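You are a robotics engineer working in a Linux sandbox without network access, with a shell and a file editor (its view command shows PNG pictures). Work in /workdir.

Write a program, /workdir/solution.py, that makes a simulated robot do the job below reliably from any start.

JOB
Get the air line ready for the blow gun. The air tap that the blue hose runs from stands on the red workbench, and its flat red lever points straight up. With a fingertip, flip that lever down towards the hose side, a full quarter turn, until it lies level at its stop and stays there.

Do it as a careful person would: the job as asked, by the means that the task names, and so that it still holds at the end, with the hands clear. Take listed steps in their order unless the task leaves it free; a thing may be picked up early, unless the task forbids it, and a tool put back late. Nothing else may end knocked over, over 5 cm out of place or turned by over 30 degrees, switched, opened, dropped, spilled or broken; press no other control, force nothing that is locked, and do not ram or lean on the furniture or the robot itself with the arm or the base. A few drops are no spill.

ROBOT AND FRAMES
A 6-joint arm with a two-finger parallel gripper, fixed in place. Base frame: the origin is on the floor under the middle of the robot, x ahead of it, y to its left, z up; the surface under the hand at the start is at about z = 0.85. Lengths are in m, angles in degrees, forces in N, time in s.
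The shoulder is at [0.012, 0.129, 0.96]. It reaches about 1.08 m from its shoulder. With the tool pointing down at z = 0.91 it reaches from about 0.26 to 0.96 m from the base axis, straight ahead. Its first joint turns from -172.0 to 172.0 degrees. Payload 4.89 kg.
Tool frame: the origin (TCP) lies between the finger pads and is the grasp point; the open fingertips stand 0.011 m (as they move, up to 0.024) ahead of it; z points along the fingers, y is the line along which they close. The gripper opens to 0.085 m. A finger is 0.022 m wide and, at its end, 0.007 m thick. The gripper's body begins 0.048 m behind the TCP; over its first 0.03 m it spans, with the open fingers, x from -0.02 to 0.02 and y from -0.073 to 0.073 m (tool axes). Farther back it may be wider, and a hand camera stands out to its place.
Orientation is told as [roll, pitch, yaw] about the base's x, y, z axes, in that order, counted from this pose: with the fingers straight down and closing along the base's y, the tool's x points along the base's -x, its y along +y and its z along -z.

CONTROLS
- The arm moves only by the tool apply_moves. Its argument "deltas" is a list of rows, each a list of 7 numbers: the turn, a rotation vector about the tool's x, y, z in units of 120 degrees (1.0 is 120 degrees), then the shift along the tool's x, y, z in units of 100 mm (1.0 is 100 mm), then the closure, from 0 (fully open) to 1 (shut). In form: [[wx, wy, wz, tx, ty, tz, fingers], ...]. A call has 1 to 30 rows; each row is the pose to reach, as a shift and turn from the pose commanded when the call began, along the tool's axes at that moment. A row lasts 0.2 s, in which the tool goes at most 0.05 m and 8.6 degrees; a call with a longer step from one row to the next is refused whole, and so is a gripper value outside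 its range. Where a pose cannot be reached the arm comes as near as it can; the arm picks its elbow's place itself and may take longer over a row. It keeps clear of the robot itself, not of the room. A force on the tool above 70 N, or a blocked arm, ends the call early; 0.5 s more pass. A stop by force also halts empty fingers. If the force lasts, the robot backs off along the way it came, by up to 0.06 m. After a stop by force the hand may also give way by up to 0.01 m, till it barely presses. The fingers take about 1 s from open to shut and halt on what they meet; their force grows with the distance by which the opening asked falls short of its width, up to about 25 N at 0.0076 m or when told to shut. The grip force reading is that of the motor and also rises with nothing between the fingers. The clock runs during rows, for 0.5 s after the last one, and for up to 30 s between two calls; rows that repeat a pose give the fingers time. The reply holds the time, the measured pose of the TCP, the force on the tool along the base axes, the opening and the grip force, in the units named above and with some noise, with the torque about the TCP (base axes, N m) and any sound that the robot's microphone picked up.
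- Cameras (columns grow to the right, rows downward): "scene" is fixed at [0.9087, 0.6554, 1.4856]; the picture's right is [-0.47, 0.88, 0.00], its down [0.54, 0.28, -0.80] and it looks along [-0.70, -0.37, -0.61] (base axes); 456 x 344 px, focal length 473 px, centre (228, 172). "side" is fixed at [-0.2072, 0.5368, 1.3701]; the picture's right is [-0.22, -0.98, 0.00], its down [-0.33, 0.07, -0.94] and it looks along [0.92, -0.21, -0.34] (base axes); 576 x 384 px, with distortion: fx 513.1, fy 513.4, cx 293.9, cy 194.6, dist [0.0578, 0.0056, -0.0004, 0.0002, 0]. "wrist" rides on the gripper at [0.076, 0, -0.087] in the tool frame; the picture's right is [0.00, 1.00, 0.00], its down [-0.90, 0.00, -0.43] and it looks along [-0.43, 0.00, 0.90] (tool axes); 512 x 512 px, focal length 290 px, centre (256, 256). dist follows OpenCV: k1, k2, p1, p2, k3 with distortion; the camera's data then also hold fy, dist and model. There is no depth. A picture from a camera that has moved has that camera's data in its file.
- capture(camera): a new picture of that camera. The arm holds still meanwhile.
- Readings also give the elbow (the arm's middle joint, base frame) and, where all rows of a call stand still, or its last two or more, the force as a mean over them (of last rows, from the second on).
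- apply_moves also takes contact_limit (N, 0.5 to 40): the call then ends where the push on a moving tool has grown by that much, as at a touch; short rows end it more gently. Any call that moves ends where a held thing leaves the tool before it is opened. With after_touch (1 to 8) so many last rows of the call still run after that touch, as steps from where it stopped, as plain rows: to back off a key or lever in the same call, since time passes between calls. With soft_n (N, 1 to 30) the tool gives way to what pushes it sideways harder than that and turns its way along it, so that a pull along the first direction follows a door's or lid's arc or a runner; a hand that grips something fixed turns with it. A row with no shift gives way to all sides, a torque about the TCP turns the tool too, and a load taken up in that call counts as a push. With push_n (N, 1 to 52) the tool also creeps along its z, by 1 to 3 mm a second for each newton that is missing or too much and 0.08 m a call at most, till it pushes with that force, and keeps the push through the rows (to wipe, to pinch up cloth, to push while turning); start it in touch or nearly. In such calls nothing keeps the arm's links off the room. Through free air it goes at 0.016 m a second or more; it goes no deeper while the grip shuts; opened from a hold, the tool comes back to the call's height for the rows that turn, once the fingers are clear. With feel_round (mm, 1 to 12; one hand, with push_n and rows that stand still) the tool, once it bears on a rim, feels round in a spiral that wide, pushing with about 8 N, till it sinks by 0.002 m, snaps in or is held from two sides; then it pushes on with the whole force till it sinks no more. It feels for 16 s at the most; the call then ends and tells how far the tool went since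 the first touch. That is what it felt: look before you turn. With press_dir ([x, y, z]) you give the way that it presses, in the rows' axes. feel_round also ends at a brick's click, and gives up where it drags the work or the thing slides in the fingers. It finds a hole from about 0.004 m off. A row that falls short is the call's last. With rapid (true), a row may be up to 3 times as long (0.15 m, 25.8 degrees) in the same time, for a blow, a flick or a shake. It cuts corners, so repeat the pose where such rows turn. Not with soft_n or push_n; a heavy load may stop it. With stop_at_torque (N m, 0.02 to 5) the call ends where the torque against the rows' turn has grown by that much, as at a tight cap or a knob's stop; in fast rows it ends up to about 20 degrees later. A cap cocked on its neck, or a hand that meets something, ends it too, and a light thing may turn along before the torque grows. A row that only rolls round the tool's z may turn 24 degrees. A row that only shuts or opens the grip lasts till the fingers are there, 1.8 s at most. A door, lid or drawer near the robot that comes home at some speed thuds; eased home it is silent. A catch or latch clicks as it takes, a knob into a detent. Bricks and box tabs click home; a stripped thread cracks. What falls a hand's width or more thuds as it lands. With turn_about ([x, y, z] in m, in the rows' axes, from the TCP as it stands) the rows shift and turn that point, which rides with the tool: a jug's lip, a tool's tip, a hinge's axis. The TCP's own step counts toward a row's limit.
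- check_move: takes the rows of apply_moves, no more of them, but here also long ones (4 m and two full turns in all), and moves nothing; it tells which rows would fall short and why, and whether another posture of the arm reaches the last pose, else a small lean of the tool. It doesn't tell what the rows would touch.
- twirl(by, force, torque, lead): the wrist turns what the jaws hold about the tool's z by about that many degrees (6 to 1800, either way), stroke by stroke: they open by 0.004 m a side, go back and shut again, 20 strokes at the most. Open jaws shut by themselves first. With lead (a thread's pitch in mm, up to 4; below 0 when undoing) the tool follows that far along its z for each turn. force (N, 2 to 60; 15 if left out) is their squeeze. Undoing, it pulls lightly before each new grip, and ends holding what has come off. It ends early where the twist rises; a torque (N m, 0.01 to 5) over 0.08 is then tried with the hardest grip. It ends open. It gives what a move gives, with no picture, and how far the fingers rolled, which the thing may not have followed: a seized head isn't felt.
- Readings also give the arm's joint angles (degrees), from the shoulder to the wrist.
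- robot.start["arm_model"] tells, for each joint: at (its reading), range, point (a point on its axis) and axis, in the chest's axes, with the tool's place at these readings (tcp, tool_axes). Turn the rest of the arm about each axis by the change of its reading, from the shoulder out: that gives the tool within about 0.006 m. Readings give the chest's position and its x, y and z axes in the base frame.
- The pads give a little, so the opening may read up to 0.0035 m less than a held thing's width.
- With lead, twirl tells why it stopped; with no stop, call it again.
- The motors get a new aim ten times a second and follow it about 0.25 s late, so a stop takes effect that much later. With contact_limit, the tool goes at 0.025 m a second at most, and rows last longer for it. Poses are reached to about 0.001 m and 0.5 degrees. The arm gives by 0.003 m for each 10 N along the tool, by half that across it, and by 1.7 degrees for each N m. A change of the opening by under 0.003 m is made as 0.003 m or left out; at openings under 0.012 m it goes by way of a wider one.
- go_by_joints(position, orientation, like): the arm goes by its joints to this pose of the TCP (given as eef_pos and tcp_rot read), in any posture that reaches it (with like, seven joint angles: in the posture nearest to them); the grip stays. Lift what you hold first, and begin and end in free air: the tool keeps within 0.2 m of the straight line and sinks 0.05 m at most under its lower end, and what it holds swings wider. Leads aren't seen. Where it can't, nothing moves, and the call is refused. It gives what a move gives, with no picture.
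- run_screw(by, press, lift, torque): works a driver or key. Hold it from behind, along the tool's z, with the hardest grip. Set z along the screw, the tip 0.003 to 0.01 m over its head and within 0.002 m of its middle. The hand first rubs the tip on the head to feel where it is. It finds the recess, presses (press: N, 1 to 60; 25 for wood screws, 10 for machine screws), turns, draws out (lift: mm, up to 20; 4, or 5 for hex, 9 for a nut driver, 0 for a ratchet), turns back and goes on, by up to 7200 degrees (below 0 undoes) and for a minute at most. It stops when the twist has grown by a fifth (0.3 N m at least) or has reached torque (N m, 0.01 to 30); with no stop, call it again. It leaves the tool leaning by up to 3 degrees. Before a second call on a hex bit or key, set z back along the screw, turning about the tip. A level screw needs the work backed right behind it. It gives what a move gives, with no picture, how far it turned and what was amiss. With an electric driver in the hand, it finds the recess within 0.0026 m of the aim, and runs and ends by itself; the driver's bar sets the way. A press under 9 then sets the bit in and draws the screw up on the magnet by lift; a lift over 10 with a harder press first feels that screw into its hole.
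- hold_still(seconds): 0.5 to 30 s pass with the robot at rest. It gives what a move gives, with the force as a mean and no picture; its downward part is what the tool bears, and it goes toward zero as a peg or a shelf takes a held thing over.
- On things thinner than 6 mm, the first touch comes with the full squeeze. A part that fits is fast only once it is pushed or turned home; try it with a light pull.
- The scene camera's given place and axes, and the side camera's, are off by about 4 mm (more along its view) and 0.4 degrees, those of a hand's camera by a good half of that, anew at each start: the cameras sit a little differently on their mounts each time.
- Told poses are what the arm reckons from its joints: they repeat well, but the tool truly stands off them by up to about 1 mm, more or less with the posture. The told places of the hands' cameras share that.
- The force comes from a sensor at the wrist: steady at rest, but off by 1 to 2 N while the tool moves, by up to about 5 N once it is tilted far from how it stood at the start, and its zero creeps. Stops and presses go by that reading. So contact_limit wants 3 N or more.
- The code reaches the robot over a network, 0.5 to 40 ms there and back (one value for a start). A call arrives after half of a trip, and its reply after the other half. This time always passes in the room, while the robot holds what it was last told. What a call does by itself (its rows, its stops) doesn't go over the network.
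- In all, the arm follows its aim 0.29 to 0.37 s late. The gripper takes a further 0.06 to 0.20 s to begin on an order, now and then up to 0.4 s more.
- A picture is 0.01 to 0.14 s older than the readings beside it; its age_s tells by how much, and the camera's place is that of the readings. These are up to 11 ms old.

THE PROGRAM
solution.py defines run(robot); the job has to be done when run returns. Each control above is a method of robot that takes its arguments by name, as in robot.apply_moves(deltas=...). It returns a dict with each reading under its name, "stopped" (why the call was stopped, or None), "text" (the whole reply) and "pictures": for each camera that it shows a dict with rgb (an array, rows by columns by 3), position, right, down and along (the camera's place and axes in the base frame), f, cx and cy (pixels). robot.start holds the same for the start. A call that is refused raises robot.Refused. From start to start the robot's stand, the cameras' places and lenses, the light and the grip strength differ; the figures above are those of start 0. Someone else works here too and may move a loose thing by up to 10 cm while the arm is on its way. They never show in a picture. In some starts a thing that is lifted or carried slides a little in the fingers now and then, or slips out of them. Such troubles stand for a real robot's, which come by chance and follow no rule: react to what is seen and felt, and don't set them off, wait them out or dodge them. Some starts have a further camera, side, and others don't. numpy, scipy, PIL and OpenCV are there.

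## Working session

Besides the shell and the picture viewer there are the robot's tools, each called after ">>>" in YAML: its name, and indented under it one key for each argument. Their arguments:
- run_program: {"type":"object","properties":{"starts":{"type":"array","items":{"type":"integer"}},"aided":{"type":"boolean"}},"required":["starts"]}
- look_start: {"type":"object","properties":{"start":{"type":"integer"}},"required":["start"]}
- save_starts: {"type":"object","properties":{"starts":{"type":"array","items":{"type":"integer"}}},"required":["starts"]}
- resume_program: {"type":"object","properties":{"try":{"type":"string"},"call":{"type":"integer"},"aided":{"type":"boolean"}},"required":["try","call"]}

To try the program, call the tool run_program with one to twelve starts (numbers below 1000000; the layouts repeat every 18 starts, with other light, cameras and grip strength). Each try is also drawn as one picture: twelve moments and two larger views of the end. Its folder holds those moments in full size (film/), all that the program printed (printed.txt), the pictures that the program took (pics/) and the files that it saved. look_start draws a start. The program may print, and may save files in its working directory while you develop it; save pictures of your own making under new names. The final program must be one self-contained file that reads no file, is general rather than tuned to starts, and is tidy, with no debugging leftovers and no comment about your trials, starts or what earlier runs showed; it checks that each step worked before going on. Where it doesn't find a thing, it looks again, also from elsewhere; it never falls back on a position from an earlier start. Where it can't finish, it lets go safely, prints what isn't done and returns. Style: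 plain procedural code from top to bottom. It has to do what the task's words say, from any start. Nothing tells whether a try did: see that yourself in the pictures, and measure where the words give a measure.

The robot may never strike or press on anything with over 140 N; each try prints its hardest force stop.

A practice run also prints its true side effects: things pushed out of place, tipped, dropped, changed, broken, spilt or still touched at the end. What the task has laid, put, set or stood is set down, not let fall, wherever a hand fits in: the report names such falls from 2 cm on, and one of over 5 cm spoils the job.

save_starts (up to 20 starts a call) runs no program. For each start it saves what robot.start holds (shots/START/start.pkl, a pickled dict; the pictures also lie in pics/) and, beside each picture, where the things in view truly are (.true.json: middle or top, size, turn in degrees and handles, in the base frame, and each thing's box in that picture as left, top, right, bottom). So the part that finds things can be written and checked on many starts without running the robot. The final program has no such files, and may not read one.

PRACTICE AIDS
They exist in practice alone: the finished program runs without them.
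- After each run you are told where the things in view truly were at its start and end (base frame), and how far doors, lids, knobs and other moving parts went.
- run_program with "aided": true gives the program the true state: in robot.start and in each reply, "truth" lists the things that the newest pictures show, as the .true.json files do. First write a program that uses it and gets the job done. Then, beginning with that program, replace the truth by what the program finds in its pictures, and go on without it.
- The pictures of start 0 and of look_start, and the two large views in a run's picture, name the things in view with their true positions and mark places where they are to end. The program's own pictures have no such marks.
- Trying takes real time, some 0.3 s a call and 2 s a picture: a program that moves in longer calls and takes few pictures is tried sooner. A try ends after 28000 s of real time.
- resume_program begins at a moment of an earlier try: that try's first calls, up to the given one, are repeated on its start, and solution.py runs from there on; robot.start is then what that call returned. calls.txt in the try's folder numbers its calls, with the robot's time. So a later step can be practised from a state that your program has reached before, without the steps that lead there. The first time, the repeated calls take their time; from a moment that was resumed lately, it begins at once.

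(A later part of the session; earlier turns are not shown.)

```bash
cd /workdir; cat > solution.py <<'E'
import numpy as np, pickle
from scipy.spatial.transform import Rotation as Rot
R0=np.diag([-1.,1,-1])
def pose(r):
    return np.array(r['eef_pos'],float), Rot.from_euler('xyz',r['tcp_rot'],degrees=True).as_matrix()@R0
class S: pass
def rows_to(p,R,p1,R1,g,step=0.04):
    d=R.T@(p1-p); w=Rot.from_matrix(R.T@R1).as_rotvec(degrees=True)
    n=int(max(1,np.ceil(np.linalg.norm(d)/step),np.ceil(np.linalg.norm(w)/7.5)))
    return [list(w*k/n/120)+list(d*k/n*10)+[g] for k in range(1,n+1)]
def run(robot):
    r=robot.start
    t=[x for x in r['truth'] if x['name']=='air valve'][0]
    print(r['truth'])
    piv=np.array(t['pivot'])
    p,R=pose(r)
    pics=[]
    def go(p1,R1,g):
        nonlocal p,R
        rows=rows_to(p,R,p1,R1,g)
        r=robot.apply_moves(deltas=rows+[rows[-1]])
        p,R=p1,R1
        print(r['text'], list(r['pictures']), pose(r)[0]-p1, Rot.from_matrix(pose(r)[1].T@R1).as_rotvec(degrees=True))
        return r
    def E(a,b,c): return Rot.from_euler('xyz',[a,b,c],degrees=True).as_matrix()@R0
    for off,e,g in [((-0.03,0,0.14),(0,0,0),0),((-0.09,0,0.07),(0,0,0),0),((-0.09,0,0.07),(0,-30,0),0),((-0.07,0,0.02),(0,-45,0),0),((-0.07,0,0.10),(0,0,0),0),((0,-0.05,0.10),(0,0,90),0),((0,-0.07,0.06),(30,0,0),0),((0,-0.05,0.10),(0,0,90),0),((0,0,0.09),(0,0,0),1)]:
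        Rr=E(*e)
        if e==(30,0,0): Rr=E(0,-30,90)
        r=go(piv+np.array(off),Rr,g)
        c=robot.capture(camera='wrist')
        print(c['text'])
        pics.append(c)
    pics.append(robot.capture(camera='side'))
    pics.append(robot.capture(camera='scene'))
    pickle.dump(pics,open('explore.pkl','wb'))
E
python - <<'E'
import pickle,json
for s in range(18,38):
    st=pickle.load(open(f'/workdir/shots/{s}/start.pkl','rb'))
    seen=[];t=None
    for c in st['pictures']:
        j=json.load(open(f'/workdir/shots/{s}/pics/000_{c}.true.json'))
        v=[x for x in j['things'] if x['name']=='air valve']
        if v: t=v[0]; seen.append(c)
    print(s,st['eef_pos'],{c:(p['rgb'].shape[:2],p['f'],p.get('model')) for c,p in st['pictures'].items()},seen,t['pivot'],t['axis'])
E
```

```text
18 [0.1619, 0.4099, 1.1551] {'scene': ((344, 456), 472.6, None), 'wrist': ((512, 512), 290.1, None), 'side': ((384, 576), 513.1, 'radial')} ['scene', 'wrist', 'side'] [0.555, 0.512, 0.95] [-1.0, 0.0, 0.0]
19 [0.4796, 0.2102, 1.2122] {'scene': ((344, 456), 472.6, None), 'wrist': ((512, 512), 290.1, None), 'side': ((384, 576), 513.1, 'radial')} ['scene', 'wrist', 'side'] [0.555, 0.612, 0.95] [-1.0, 0.0, 0.0]
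20 [0.1222, 0.5125, 1.1933] {'scene': ((344, 456), 438.1, None), 'wrist': ((512, 512), 290.1, None), 'side': ((384, 576), 513.1, 'radial')} ['scene', 'wrist', 'side'] [0.555, 0.562, 0.95] [-1.0, 0.0, 0.0]
21 [0.4312, 0.0722, 1.222] {'scene': ((344, 456), 439.4, None), 'wrist': ((512, 512), 290.1, None), 'side': ((384, 576), 513.1, 'radial')} ['scene', 'wrist', 'side'] [0.555, 0.512, 0.95] [-1.0, 0.0, 0.0]
22 [0.5226, 0.1705, 1.1855] {'scene': ((344, 456), 472.6, None), 'wrist': ((512, 512), 290.1, None), 'side': ((384, 576), 513.1, 'radial')} ['scene', 'wrist', 'side'] [0.555, 0.612, 0.95] [-1.0, 0.0, 0.0]
23 [0.0316, 0.4691, 1.1865] {'scene': ((344, 456), 414.3, None), 'wrist': ((512, 512), 290.1, None), 'side': ((384, 576), 513.1, 'radial')} ['scene', 'wrist', 'side'] [0.555, 0.562, 0.95] [-1.0, 0.0, 0.0]
24 [0.3945, 0.2806, 1.1859] {'scene': ((344, 456), 472.6, None), 'wrist': ((512, 512), 290.1, None), 'side': ((384, 576), 513.1, 'radial')} ['scene', 'wrist', 'side'] [0.555, 0.512, 0.95] [-1.0, 0.0, 0.0]
25 [0.5027, 0.3351, 1.1353] {'scene': ((344, 456), 472.6, None), 'wrist': ((512, 512), 290.1, None), 'side': ((384, 576), 513.1, 'radial')} ['scene', 'wrist', 'side'] [0.555, 0.612, 0.95] [-1.0, 0.0, 0.0]
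26 [0.4332, 0.3286, 1.1402] {'scene': ((344, 456), 472.6, None), 'wrist': ((512, 512), 290.1, None), 'side': ((384, 576), 513.1, 'radial')} ['scene', 'wrist', 'side'] [0.555, 0.562, 0.95] [-1.0, 0.0, 0.0]
27 [0.5281, 0.1874, 1.1862] {'scene': ((344, 456), 472.6, None), 'wrist': ((512, 512), 290.1, None), 'side': ((384, 576), 513.1, 'radial')} ['scene', 'wrist', 'side'] [0.555, 0.512, 0.95] [-1.0, 0.0, 0.0]
28 [0.5909, 0.1745, 1.1642] {'scene': ((344, 456), 472.6, None), 'wrist': ((512, 512), 290.1, None), 'side': ((384, 576), 513.1, 'radial')} ['scene', 'wrist', 'side'] [0.555, 0.612, 0.95] [-1.0, 0.0, 0.0]
29 [0.5746, 0.2022, 1.1449] {'scene': ((344, 456), 472.6, None), 'wrist': ((512, 512), 290.1, None), 'side': ((384, 576), 513.1, 'radial')} ['scene', 'wrist', 'side'] [0.555, 0.562, 0.95] [-1.0, 0.0, 0.0]
30 [0.4321, 0.1501, 1.1517] {'scene': ((344, 456), 472.6, None), 'wrist': ((512, 512), 290.1, None), 'side': ((384, 576), 513.1, 'radial')} ['scene', 'wrist', 'side'] [0.555, 0.562, 0.95] [-1.0, 0.0, 0.0]
31 [0.1161, 0.4589, 1.2305] {'scene': ((344, 456), 441.1, None), 'wrist': ((512, 512), 290.1, None), 'side': ((384, 576), 513.1, 'radial')} ['scene', 'wrist', 'side'] [0.555, 0.562, 0.95] [-1.0, 0.0, 0.0]
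32 [0.0401, 0.4381, 1.1498] {'scene': ((344, 456), 457.8, None), 'wrist': ((512, 512), 290.1, None), 'side': ((384, 576), 513.1, 'radial')} ['scene', 'wrist', 'side'] [0.555, 0.562, 0.95] [-1.0, 0.0, 0.0]
33 [0.1433, 0.5421, 1.1579] {'scene': ((344, 456), 472.6, None), 'wrist': ((512, 512), 290.1, None), 'side': ((384, 576), 513.1, 'radial')} ['scene', 'wrist', 'side'] [0.555, 0.562, 0.95] [-1.0, 0.0, 0.0]
34 [0.0348, 0.467, 1.1799] {'scene': ((344, 456), 472.6, None), 'wrist': ((512, 512), 290.1, None), 'side': ((384, 576), 513.1, 'radial')} ['scene', 'wrist', 'side'] [0.555, 0.562, 0.95] [-1.0, 0.0, 0.0]
35 [0.5563, 0.0641, 1.2074] {'scene': ((344, 456), 472.6, None), 'wrist': ((512, 512), 290.1, None), 'side': ((384, 576), 513.1, 'radial')} ['scene', 'wrist', 'side'] [0.555, 0.562, 0.95] [-1.0, 0.0, 0.0]
36 [0.0704, 0.4693, 1.2063] {'scene': ((344, 456), 472.6, None), 'wrist': ((512, 512), 290.1, None), 'side': ((384, 576), 513.1, 'radial')} ['scene', 'wrist', 'side'] [0.555, 0.512, 0.95] [-1.0, 0.0, 0.0]
37 [0.2258, 0.4178, 1.2132] {'scene': ((344, 456), 472.6, None), 'wrist': ((512, 512), 290.1, None), 'side': ((384, 576), 513.1, 'radial')} ['scene', 'wrist', 'side'] [0.555, 0.612, 0.95] [-1.0, 0.0, 0.0]
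```

>>> run_program:
  starts: [0]
  aided: true

```text
start 0: the program ran to its end; ended at 19 s after 20 calls; force stops 0; side effects: none; picture: runs/003_start0/film.png
truly, at the start (base frame, m): air valve middle [0.551, 0.512, 0.976], turned to 0.0 degrees (shut 0.0, open 90.0)
truly, at the end (base frame, m): air valve middle [0.551, 0.512, 0.976], turned to 0.0 degrees (shut 0.0, open 90.0); green plastic bag middle [0.562, 0.728, 0.903], turned -178.0 degrees; orange rag middle [0.594, 0.774, 0.956], its own corners [[0.615, 0.851, 0.932], [0.591, 0.853, 0.962], [0.561, 0.723, 0.954], [0.6, 0.69, 0.96]], 95% lying open; magneto cover middle [0.339, 0.665, 0.87], turned -175.0 degrees; pale green tub middle [0.426, 0.795, 0.893], turned 180.0 degrees; white rag middle [0.169, 0.64, 0.85], its own corners [[0.213, 0.7, 0.851], [0.132, 0.677, 0.85], [0.136, 0.597, 0.85], [0.191, 0.579, 0.85]], 100% lying open
truly, parts that move: air valve turns from 0 (shut) to 90 (open) degrees: 0 at the start, 0 to 0 on the way, 0 at the end
0.0, 1.0]] [] [0.0003 0.0003 0.0002] [ 0.17052516 -0.30006177  0.07063383]
taken
clock: 9.0
eef_pos: [0.4849, 0.5122, 1.0501]
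tcp_rot: [0.1, -0.1, 0.1]
ft_force: [-0.6, 0.7, -0.1]
torque: [-0.11, -0.08, 0.01]
gripper_width: 0.0851
grasp_force: 0.1
joint angles: [38.7, 22.7, 0.0, 76.1, 98.9, 90.0, 38.6]
elbow: [0.1841, 0.108, 1.3521]
joints allow a turn about the tool's z of: [130.0, -210.0]
chest position: [-0.0, 0.0002, 0.9599]
chest axes: [[1.0, 0.0, 0.0], [0.0, 1.0, 0.0], [0.0, 0.0, 1.0]] [] [-1.e-04  2.e-04  1.e-04] [0.10008722 0.09991268 0.10008722]
taken
clock: 12.3
eef_pos: [0.555, 0.4626, 1.0501]
tcp_rot: [0.2, 0.0, 89.9]
ft_force: [0.0, 0.8, -0.4]
torque: [-0.13, 0.0, 0.0]
gripper_width: 0.0851
grasp_force: 0.2
joint angles: [31.6, 24.5, 0.0, 73.4, 97.8, 89.9, -58.2]
elbow: [0.2072, 0.098, 1.3469]
joints allow a turn about the tool's z of: [230.0, -110.0]
chest position: [-0.0, 0.0002, 0.9599]
chest axes: [[1.0, 0.0, 0.0], [0.0, 1.0, 0.0], [0.0, 0.0, 1.0]] [] [0.e+00 6.e-04 1.e-04] [ 1.99999949e-01  1.74532925e-04 -9.99998985e-02]
taken
clock: 14.0
eef_pos: [0.5551, 0.4418, 1.0098]
tcp_rot: [0.0, -30.2, 89.9]
ft_force: [0.4, 1.4, 1.2]
torque: [-0.27, 0.05, 0.02]
gripper_width: 0.0851
grasp_force: 0.1
joint angles: [19.8, 16.6, 0.0, 98.6, 126.4, 61.8, -67.3]
elbow: [0.1721, 0.0481, 1.3669]
joints allow a turn about the tool's z of: [240.0, -100.0]
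chest position: [-0.0, 0.0002, 0.9599]
chest axes: [[1.0, -0.0001, 0.0], [0.0001, 1.0, 0.0], [0.0, 0.0, 1.0]] [] [ 1.e-04 -2.e-04 -2.e-04] [-0.0501511   0.19999995 -0.08651519]
taken
clock: 15.7
eef_pos: [0.5549, 0.4622, 1.0502]
tcp_rot: [0.0, 0.0, 89.9]
ft_force: [0.1, 0.4, -0.1]
torque: [-0.05, 0.01, 0.01]
gripper_width: 0.0851
grasp_force: 0.1
joint angles: [31.6, 24.4, 0.0, 73.6, 98.0, 89.9, -58.3]
elbow: [0.2061, 0.0983, 1.3471]
joints allow a turn about the tool's z of: [230.0, -110.0]
chest position: [-0.0, 0.0002, 0.9599]
chest axes: [[1.0, 0.0001, 0.0], [-0.0001, 1.0, 0.0], [0.0, 0.0, 1.0]] [] [-0.0001  0.0002  0.0002] [ 0.   0.  -0.1]
taken
clock: 19.0
eef_pos: [0.5547, 0.5119, 1.0402]
tcp_rot: [-0.1, 0.0, 0.0]
ft_force: [-0.3, 0.7, 0.3]
torque: [-0.1, -0.05, 0.0]
gripper_width: 0.0
grasp_force: 20.3
joint angles: [35.2, 29.7, 0.0, 67.3, 96.9, 90.1, 35.1]
elbow: [0.2279, 0.127, 1.329]
joints allow a turn about the tool's z of: [140.0, -210.0]
chest position: [-0.0, 0.0002, 0.9599]
chest axes: [[1.0, 0.0, 0.0], [0.0, 1.0, 0.0], [0.0, 0.0, 1.0]] [] [-3.e-04 -1.e-04  2.e-04] [-0.1  0.   0. ]
taken
```

```bash
cd /workdir; ls runs/003_start0 runs/003_start0/pics; cat runs/003_start0/calls.txt | cut -c1-150; python - <<'E'
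import cv2,glob,numpy as np
fs=sorted(glob.glob('runs/003_start0/pics/*wrist.png'))
print(fs)
ims=[cv2.imread(f) for f in fs][-9:]
cv2.imwrite('pics/e.png',np.vstack([np.hstack(ims[i:i+3]) for i in (0,3,6)]))
E
```

```text
runs/003_start0:
calls.txt
explore.pkl
film
film.png
pics
printed.txt
solution.py

runs/003_start0/pics:
000_scene.json
000_scene.png
000_side.json
000_side.png
000_wrist.json
000_wrist.png
002_wrist.json
002_wrist.png
004_wrist.json
004_wrist.png
007_wrist.json
007_wrist.png
009_wrist.json
009_wrist.png
011_wrist.json
011_wrist.png
014_wrist.json
014_wrist.png
016_wrist.json
016_wrist.png
018_wrist.json
018_wrist.png
021_wrist.json
021_wrist.png
022_side.json
022_side.png
023_scene.json
023_scene.png
1 2.1 s apply_moves
2 2.1 s capture
3 3.6 s apply_moves
4 3.6 s capture
5 5.2 s apply_moves
6 5.3 s capture
7 6.8 s apply_moves
8 6.8 s capture
9 9.0 s apply_moves
10 9.1 s capture
11 12.3 s apply_moves
12 12.4 s capture
13 14.0 s apply_moves
14 14.1 s capture
15 15.7 s apply_moves
16 15.8 s capture
17 19.0 s apply_moves
18 19.0 s capture
19 19.1 s capture
20 19.1 s capture
['runs/003_start0/pics/000_wrist.png', 'runs/003_start0/pics/002_wrist.png', 'runs/003_start0/pics/004_wrist.png', 'runs/003_start0/pics/007_wrist.png', 'runs/003_start0/pics/009_wrist.png', 'runs/003_start0/pics/011_wrist.png', 'runs/003_start0/pics/014_wrist.png', 'runs/003_start0/pics/016_wrist.png', 'runs/003_start0/pics/018_wrist.png', 'runs/003_start0/pics/021_wrist.png']
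```

View /workdir/pics/e.png

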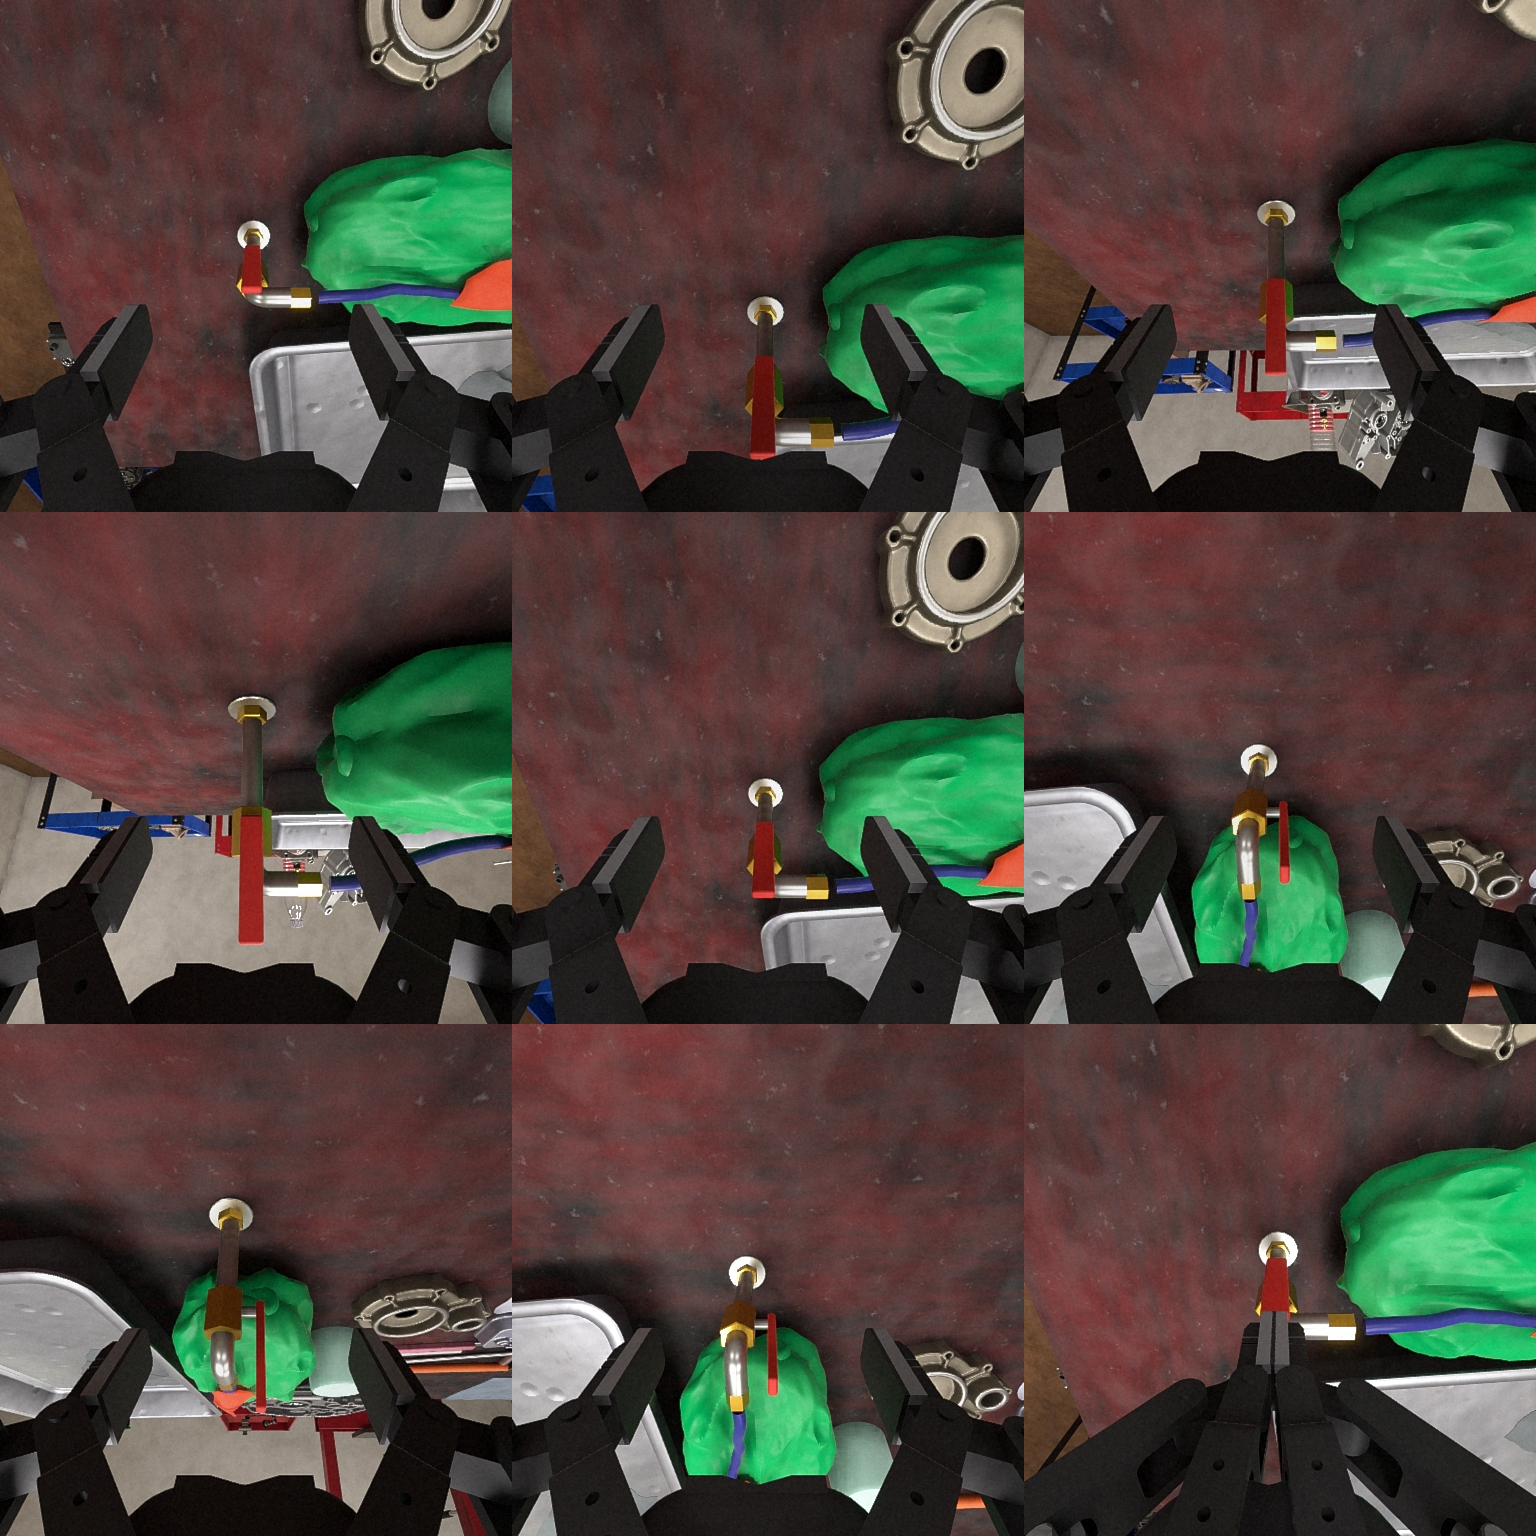

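```bash
cd /workdir; cat > zoom.py <<'E'
import pickle,cv2,numpy as np
P=pickle.load(open('runs/003_start0/explore.pkl','rb'))
def proj(c,X):
    d=np.atleast_2d(X)-c['position']
    z=d@c['along']
    return np.c_[c['cx']+c['f']*(d@c['right'])/z,c['cy']+c['f']*(d@c['down'])/z]
out=[]
for i in (2,3,4,5,6,8):
    c=P[i]['pictures']['wrist']; print(i,c['position'],c['along'],c['age_s'])
    u=proj(c,[0.56,0.525,0.972])[0].astype(int)
    K=4;h=75
    im=c['rgb'][u[1]-h:u[1]+h,u[0]-h:u[0]+h,::-1]
    im=cv2.resize(im,None,fx=K,fy=K,interpolation=cv2.INTER_CUBIC)
    for X in [[0.55,0.512,0.95],[0.55,0.512,0.998],[0.55,0.512,1.008],[0.572,0.512,0.95],[0.572,0.552,0.985]]:
        q=(proj(c,X)[0]-(u-h))*K
        cv2.circle(im,tuple(int(v) for v in q),3,(255,255,0),-1)
    cv2.putText(im,f'{i} {u-h}',(5,20),0,0.6,(0,255,255),2)
    out.append(im)
cv2.imwrite('pics/z.png',np.vstack([np.hstack(out[:3]),np.hstack(out[3:])]))
E
python zoom.py
```

```text
2 [0.3556 0.5109 1.0579] [ 0.8244  0.0049 -0.566 ] 0.021
3 [0.3705 0.5106 0.979 ] [ 0.9408  0.0037 -0.3389] 0.044
4 [0.4091 0.5109 1.137 ] [ 0.4312  0.0016 -0.9022] 0.033
5 [0.5552 0.3858 1.1375] [-0.0019  0.4292 -0.9032] 0.021
6 [0.5552 0.3317 1.0474] [-1.000e-04  8.251e-01 -5.650e-01] 0.044
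8 [0.4791 0.511  1.1272] [ 0.4309 -0.0021 -0.9024] 0.032
```

View /workdir/pics/z.png

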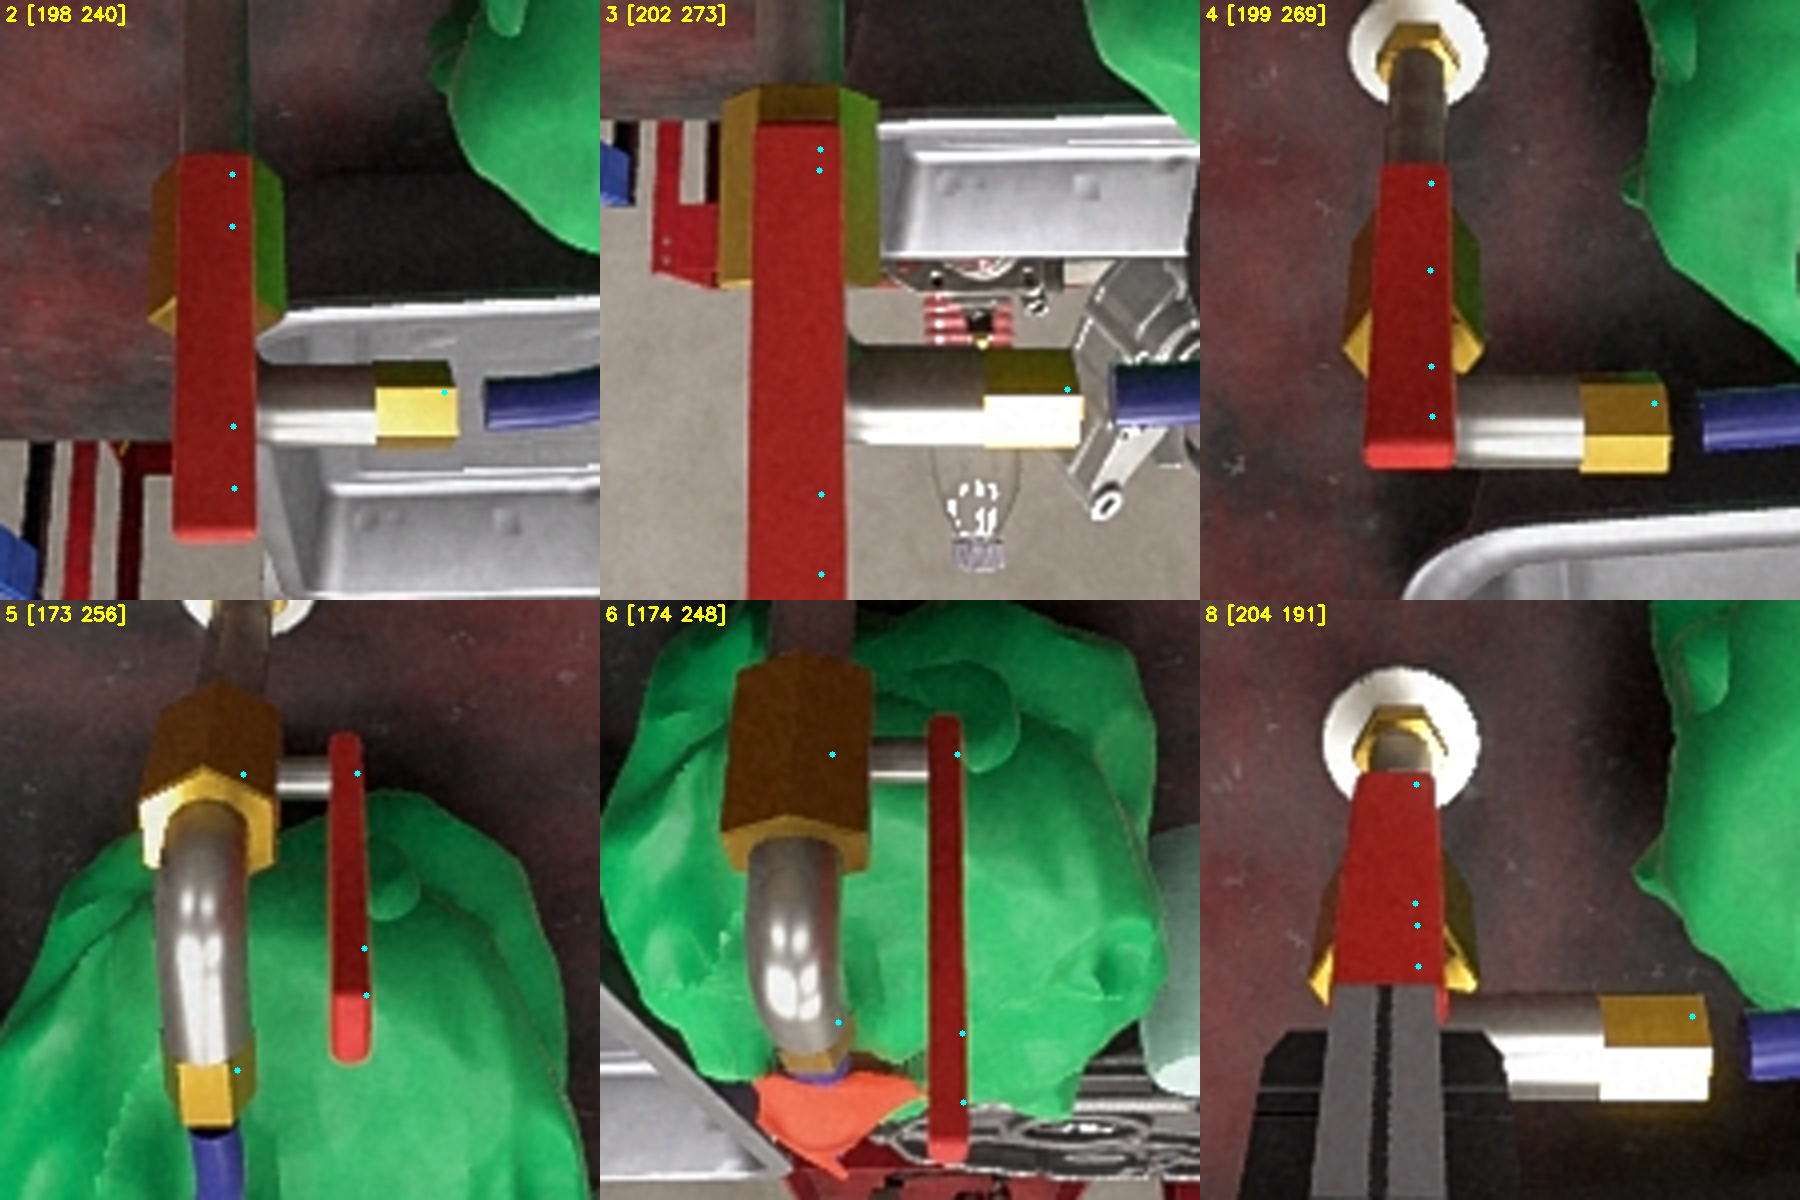

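```bash
cd /workdir; cat > solution.py <<'E'
import numpy as np, pickle
from scipy.spatial.transform import Rotation as Rot
R0=np.diag([-1.,1,-1])
def pose(r):
    return np.array(r['eef_pos'],float), Rot.from_euler('xyz',r['tcp_rot'],degrees=True).as_matrix()@R0
def row(p,R,p1,R1,g):
    return list(Rot.from_matrix(R.T@R1).as_rotvec(degrees=True)/120)+list(R.T@(p1-p)*10)+[g]
def rows_to(p,R,p1,R1,g,step=0.04):
    d=R.T@(p1-p); w=Rot.from_matrix(R.T@R1).as_rotvec(degrees=True)
    n=int(max(1,np.ceil(np.linalg.norm(d)/step),np.ceil(np.linalg.norm(w)/7.5)))
    return [list(w*k/n/120)+list(d*k/n*10)+[g] for k in range(1,n+1)]
def E(a,b,c): return Rot.from_euler('xyz',[a,b,c],degrees=True).as_matrix()@R0
def run(robot):
    r=robot.start
    t=[x for x in r['truth'] if x['name']=='air valve'][0]
    piv=np.array(t['pivot']); piv[0]=t['handles'][0][0]
    p,R=pose(r)
    pics=[]
    def go(p1,R1,g,**k):
        nonlocal p,R
        rows=rows_to(p,R,p1,R1,g)
        r=robot.apply_moves(deltas=rows+[rows[-1]]*2,**k)
        p,R=p1,R1
        return r
    def look(R1,dist,g=0):
        along=R1@np.array([-0.43,0,0.90]); along/=np.linalg.norm(along)
        go(piv+[0,0,0.028]-dist*along-R1@np.array([0.076,0,-0.087]),R1,g)
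        pics.append(robot.capture(camera='wrist')['pictures']['wrist'])
    look(E(0,0,0),0.30)
    look(E(0,0,90),0.20)
    look(E(0,-25,45),0.20)
    look(E(0,-30,0),0.20)
    def at(th,back=0,down=0):
        a=np.radians(th)
        u=np.array([0,np.sin(a),np.cos(a)]); v=np.array([0,np.cos(a),-np.sin(a)])
        Rt=E(12-20*min(th,90)/90,0,0)
        C=piv+0.05*u-(0.007+back)*v+[-0.003,0,-down]
        return C-Rt@np.array([0,0.007,0.024]),Rt
    p1,R1=at(0,0.015)
    go(p1+[0,0,0.05],R1,1)
    r=go(p1,R1,1); print(r['ft_force'])
    def rep(tag,r):
        q,Q=pose(r)
        C=q+Q@np.array([0,0.007,0.024])-piv
        ang=np.degrees(np.arctan2(C[1],C[2])+np.arcsin(0.007/np.hypot(C[1],C[2])))
        tr=[x['now'] for x in robot.capture(camera='scene')['truth'] if x['name']=='air valve']
        print(tag,'F',r['ft_force'],'T',r['torque'],'err',np.round((q-p)*1000,1),'est',round(ang,1),'true',tr,r['stopped'],r['gripper_width'],[l for l in r['text'].split('\n') if 'sound' in l or 'hear' in l])
    for th in [0,5,15,30,45,60,75,82,87,90]:
        r=go(*at(th),1); rep(th,r)
    for d in range(1,10):
        r=go(*at(90,0,d*0.0015),1); rep(f'down {d}',r)
        if r['ft_force'][2]>35: break
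    print(r['text'])
    pics.append(robot.capture(camera='wrist')['pictures']['wrist'])
    r=go(p+[0,0,0.1],R,1); rep('up',r)
    look(E(0,-30,0),0.20)
    pickle.dump((piv,pics),open('explore.pkl','wb'))
E
```

```text
(no output)
```

>>> run_program:
  starts: [1]
  aided: true

```text
start 1: the program ran to its end; ended at 40 s after 53 calls; force stops 0; side effects: none; picture: runs/004_start1/film.png
truly, at the start (base frame, m): air valve middle [0.551, 0.612, 0.976], turned to 0.0 degrees (shut 0.0, open 90.0)
truly, at the end (base frame, m): air valve middle [0.551, 0.637, 0.953], turned to 83.3 degrees (shut 0.0, open 90.0); green plastic bag middle [0.562, 0.828, 0.903], turned -178.0 degrees; magneto cover middle [0.339, 0.765, 0.87], turned -175.0 degrees; orange rag middle [0.594, 0.874, 0.956], its own corners [[0.615, 0.951, 0.932], [0.591, 0.953, 0.962], [0.561, 0.823, 0.954], [0.6, 0.79, 0.96]], 95% lying open; pale green tub middle [0.426, 0.895, 0.893], turned 180.0 degrees; white rag middle [0.169, 0.74, 0.85], its own corners [[0.213, 0.8, 0.851], [0.132, 0.777, 0.85], [0.136, 0.697, 0.85], [0.191, 0.679, 0.85]], 100% lying open; pink tyre lever middle [0.257, 0.923, 0.856], turned -172.0 degrees; clutch push rod middle [0.285, 0.95, 0.855], turned -172.0 degrees
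truly, parts that move: air valve turns from 0 (shut) to 90 (open) degrees: 0 at the start, 0 to 83.3 on the way, 83.3 at the end
.14, -0.02, -0.02] err [-0.4 -2.7 -0.6] est -3.3 true [0.9] None 0.0 []
5 F [-3.4, -23.7, -0.1] T [-0.2, 0.0, -0.09] err [-0.4 -7.  -0.9] est -3.3 true [1.1] None 0.0 []
15 F [-3.9, -23.3, 1.2] T [-0.19, 0.03, -0.08] err [-0.4 -7.2 -0.3] est 6.6 true [9.5] None 0.0 []
30 F [-3.7, -25.5, 4.5] T [-0.34, 0.07, -0.04] err [-0.4 -8.1  1.4] est 20.4 true [21.5] None 0.0 []
45 F [-4.5, -24.2, 7.6] T [-0.4, 0.07, 0.04] err [-0.3 -8.2  3.7] est 34.8 true [34.1] None 0.0 []
60 F [-3.7, -23.4, 12.8] T [-0.23, 0.1, -0.03] err [-0.4 -7.1  6. ] est 49.4 true [47.2] None 0.0 []
75 F [-3.4, -21.1, 18.1] T [-0.33, 0.05, -0.01] err [-0.4 -6.1  9.1] est 62.6 true [58.9] None 0.0 []
82 F [-1.4, -19.7, 22.5] T [-0.42, 0.03, -0.13] err [-0.4 -5.8 11.6] est 67.2 true [63.2] None 0.0 []
87 F [-3.2, -16.6, 24.6] T [-0.35, 0.04, -0.13] err [-0.3 -5.3 12.9] est 71.1 true [67.4] None 0.0 []
90 F [-3.5, -15.1, 26.6] T [-0.35, 0.01, -0.04] err [-0.4 -4.8 14.1] est 73.1 true [69.5] None 0.0 []
down 1 F [-3.7, -15.4, 26.3] T [-0.34, -0.01, -0.06] err [-0.3 -4.1 14.3] est 74.7 true [71.2] None 0.0 []
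down 2 F [-3.0, -12.6, 27.9] T [-0.33, -0.06, -0.06] err [-0.5 -3.4 14.4] est 76.5 true [73.2] None 0.0 []
down 3 F [-3.7, -11.4, 28.6] T [-0.24, 0.01, -0.06] err [-0.3 -3.2 15.2] est 77.4 true [74.3] None 0.0 []
down 4 F [-3.8, -10.5, 29.1] T [-0.26, -0.01, -0.06] err [-0.4 -2.6 15.1] est 79.3 true [76.1] None 0.0 []
down 5 F [-2.3, -8.2, 28.9] T [-0.21, -0.03, -0.07] err [-0.3 -2.1 15.7] est 80.4 true [77.3] None 0.0 []
down 6 F [-2.4, -7.7, 30.0] T [-0.21, -0.04, -0.07] err [-0.4 -2.  16.6] est 81.1 true [78.3] None 0.0 []
down 7 F [-2.1, -7.1, 30.4] T [-0.19, -0.01, -0.07] err [-0.5 -1.3 16.5] est 83.1 true [80.3] None 0.0 []
down 8 F [-1.1, -5.7, 30.6] T [-0.1, -0.02, -0.06] err [-0.6 -1.2 16.9] est 84.3 true [81.9] None 0.0 []
down 9 F [-3.1, -5.2, 30.7] T [-0.08, 0.02, -0.05] err [-0.3 -0.7 17.1] est 85.9 true [83.3] None 0.0 []
clock: 36.7
eef_pos: [0.5467, 0.6577, 0.9853]
tcp_rot: [-7.7, -0.5, -0.1]
ft_force: [-3.1, -5.2, 30.7]
mean force: [-3.2, -5.08, 30.9]
torque: [-0.08, 0.02, -0.05]
gripper_width: 0.0
grasp_force: 19.6
joint angles: [45.8, 53.7, 0.0, 33.1, 81.6, 95.7, 46.2]
elbow: [0.2939, 0.2501, 1.212]
joints allow a turn about the tool's z of: [130.0, -220.0]
chest position: [-0.0006, -0.0007, 0.9602]
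chest axes: [[1.0, 0.0, 0.0007], [0.0, 1.0, 0.0008], [-0.0007, -0.0008, 1.0]]
up F [0.4, 0.0, -0.2] T [-0.01, 0.06, -0.01] err [-0.7 -0.3 -0.5] est 32.0 true [83.3] None 0.0 []
```

```bash
cd /workdir; head -3 runs/004_start1/printed.txt; python - <<'E'
import cv2,pickle,numpy as np
piv,P=pickle.load(open('runs/004_start1/explore.pkl','rb'))
ims=[p['rgb'][:,:,::-1] for p in P]
cv2.imwrite('pics/e.png',np.vstack([np.hstack(ims[i:i+3]) for i in (0,3)]))
E
```

```text
[-0.1, 0.2, 0.7]
0 F [-2.4, -10.2, -0.4] T [-0.14, -0.02, -0.02] err [-0.4 -2.7 -0.6] est -3.3 true [0.9] None 0.0 []
5 F [-3.4, -23.7, -0.1] T [-0.2, 0.0, -0.09] err [-0.4 -7.  -0.9] est -3.3 true [1.1] None 0.0 []
```

View /workdir/runs/004_start1/film.png

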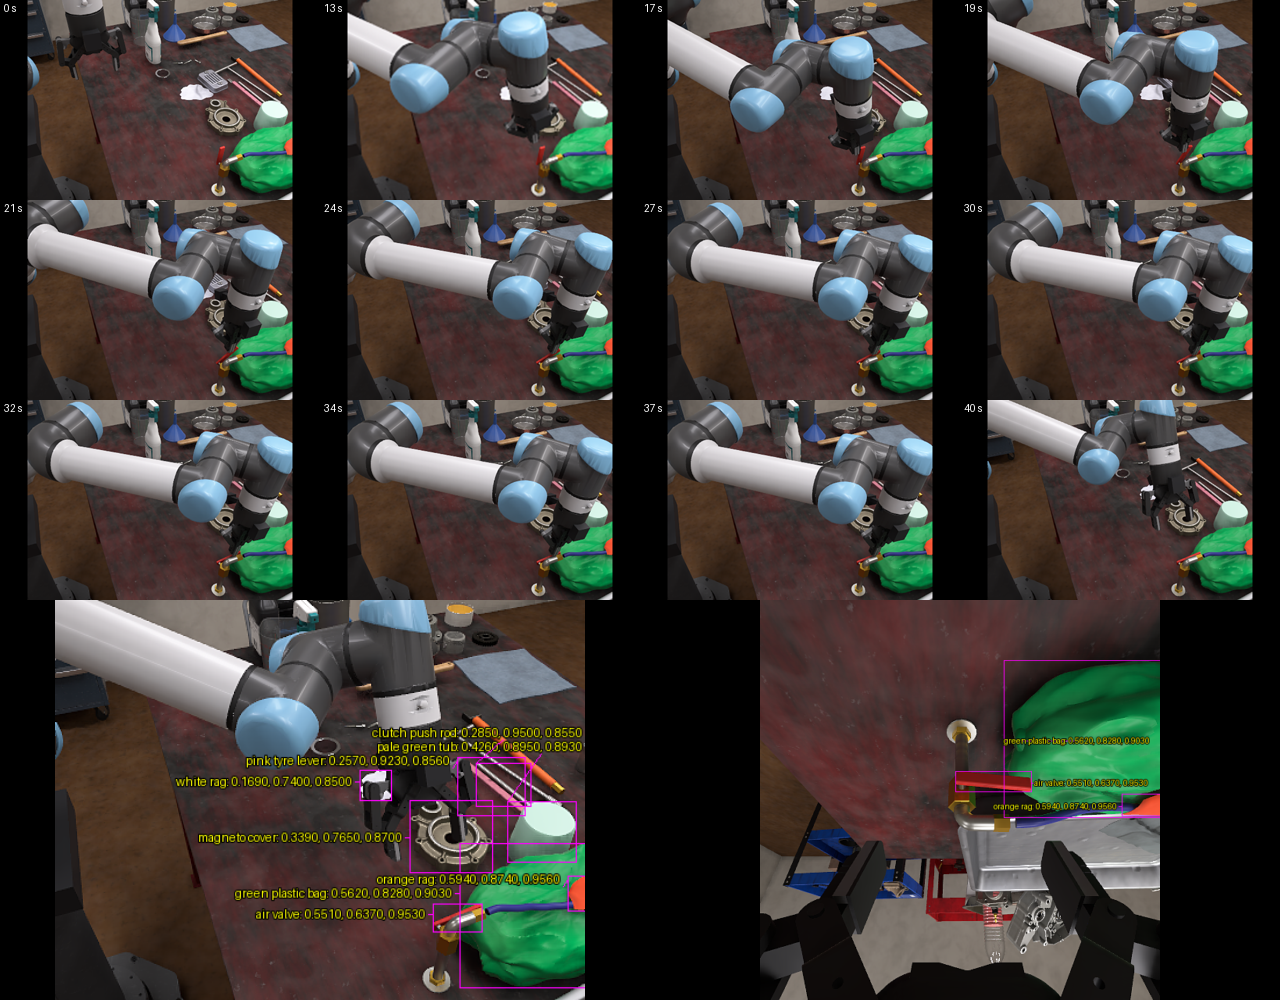

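View /workdir/pics/e.png

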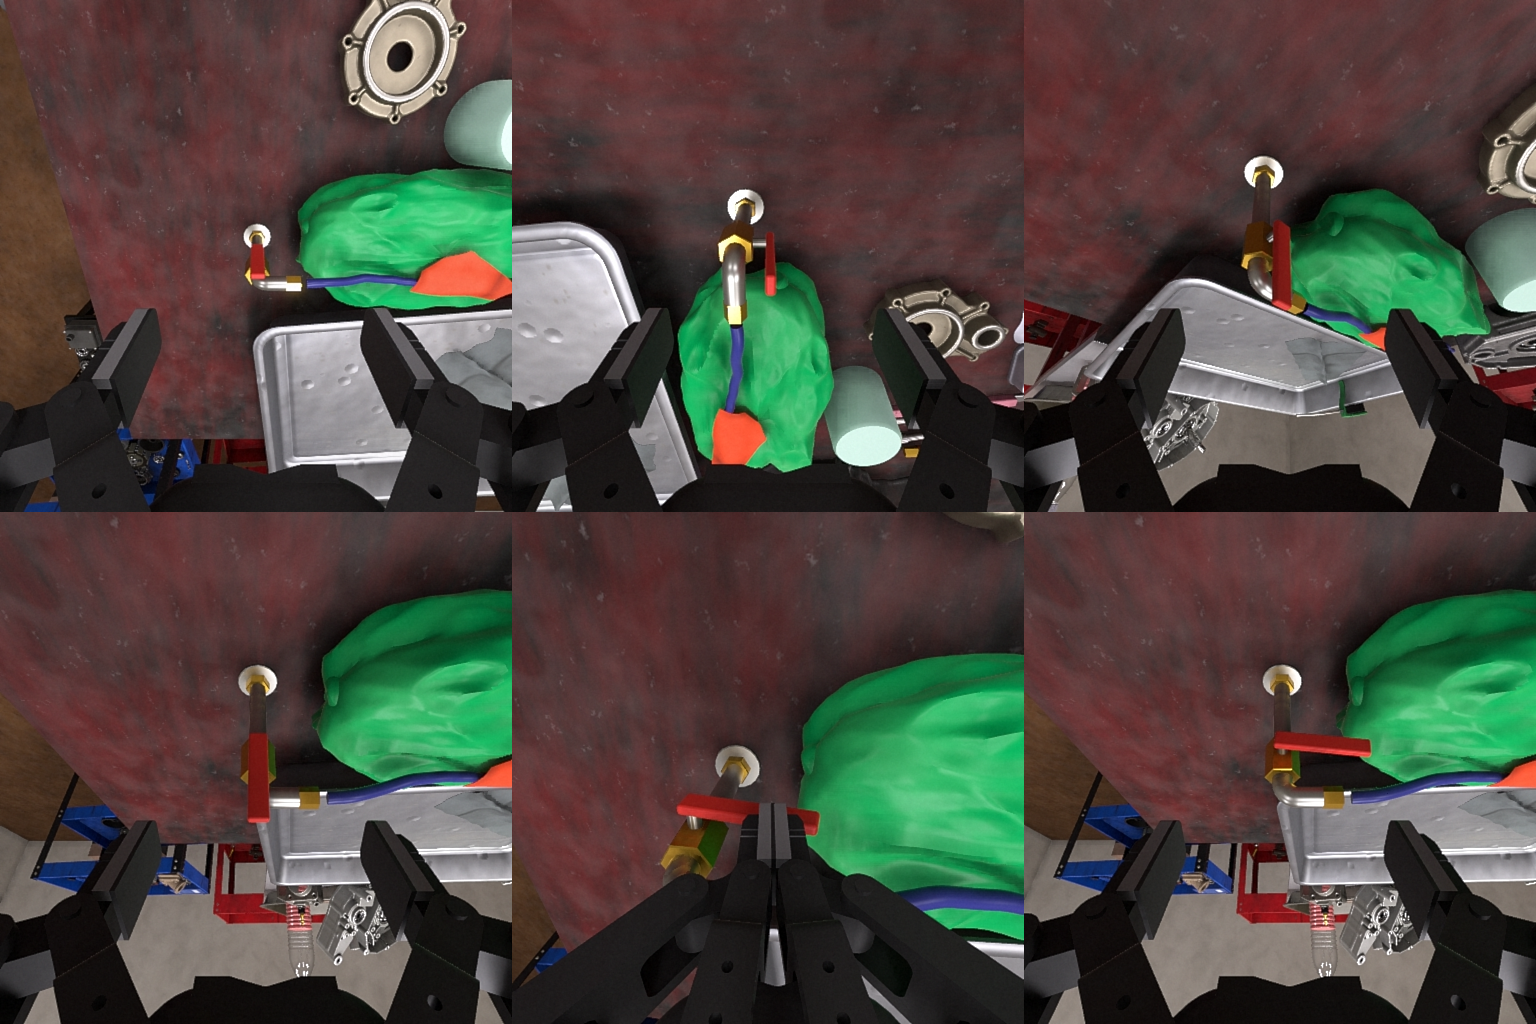

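```bash
cd /workdir; cat > col.py <<'E'
import pickle,json,cv2,numpy as np
tiles=[];t2=[]
def redness(rgb):
    f=rgb.astype(np.float32)
    return (f[...,0]-np.maximum(f[...,1],f[...,2]))/(f[...,0]+15)
for s in range(38):
    st=pickle.load(open(f'shots/{s}/start.pkl','rb'))
    for c in ('scene','side'):
        v=[x for x in json.load(open(f'shots/{s}/pics/000_{c}.true.json'))['things'] if x['name']=='air valve'][0]
        b=v['box'];cx,cy=(b[0]+b[2])//2,(b[1]+b[3])//2
        im=cv2.copyMakeBorder(st['pictures'][c]['rgb'],50,50,50,50,0)[cy+50-40:cy+50+40,cx+50-30:cx+50+30]
        r=redness(im)
        g=np.clip(r*300,0,255).astype(np.uint8)
        a=np.hstack([im[:,:,::-1],np.dstack([g,g,g])]); a=cv2.resize(a,None,fx=1.5,fy=1.5)
        cv2.putText(a,f'{s}{c[:2]}',(0,10),0,0.4,(0,255,255),1)
        tiles.append(a)
        box=r[40-(b[3]-b[1])//2:40+(b[3]-b[1])//2,30-(b[2]-b[0])//2:31+(b[2]-b[0])//2]
        k=np.unravel_index(np.argsort(box,axis=None)[-25],box.shape)
        t2.append((s,c,round(float(box[k]),2),im[40-(b[3]-b[1])//2+k[0],30-(b[2]-b[0])//2+k[1]].tolist(),round(float(np.percentile(r,80)),2)))
tiles+=[tiles[0]*0]*4
cv2.imwrite('pics/c.png',np.vstack([np.hstack(tiles[i:i+10]) for i in range(0,80,10)]))
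for t in sorted(t2,key=lambda t:t[2])[::4]:print(t)
E
python col.py
```

```text
(32, 'side', 0.62, [107, 31, 14], 0.16)
(37, 'side', 0.66, [101, 25, 13], 0.19)
(4, 'scene', 0.69, [149, 36, 29], 0.37)
(11, 'side', 0.69, [128, 30, 18], 0.14)
(28, 'scene', 0.69, [139, 32, 26], 0.29)
(18, 'side', 0.7, [181, 43, 35], 0.33)
(34, 'side', 0.7, [151, 34, 24], 0.38)
(13, 'side', 0.71, [131, 27, 22], 0.37)
(22, 'scene', 0.71, [148, 33, 26], 0.33)
(34, 'scene', 0.71, [111, 21, 18], 0.29)
(1, 'side', 0.72, [113, 21, 20], 0.36)
(8, 'side', 0.72, [122, 24, 18], 0.28)
(17, 'scene', 0.72, [101, 17, 9], 0.34)
(30, 'scene', 0.72, [135, 27, 19], 0.25)
(2, 'scene', 0.73, [160, 33, 26], 0.38)
(12, 'scene', 0.73, [113, 19, 14], 0.37)
(19, 'side', 0.73, [153, 31, 29], 0.35)
(27, 'side', 0.73, [121, 22, 16], 0.36)
(0, 'side', 0.74, [121, 21, 17], 0.34)
```

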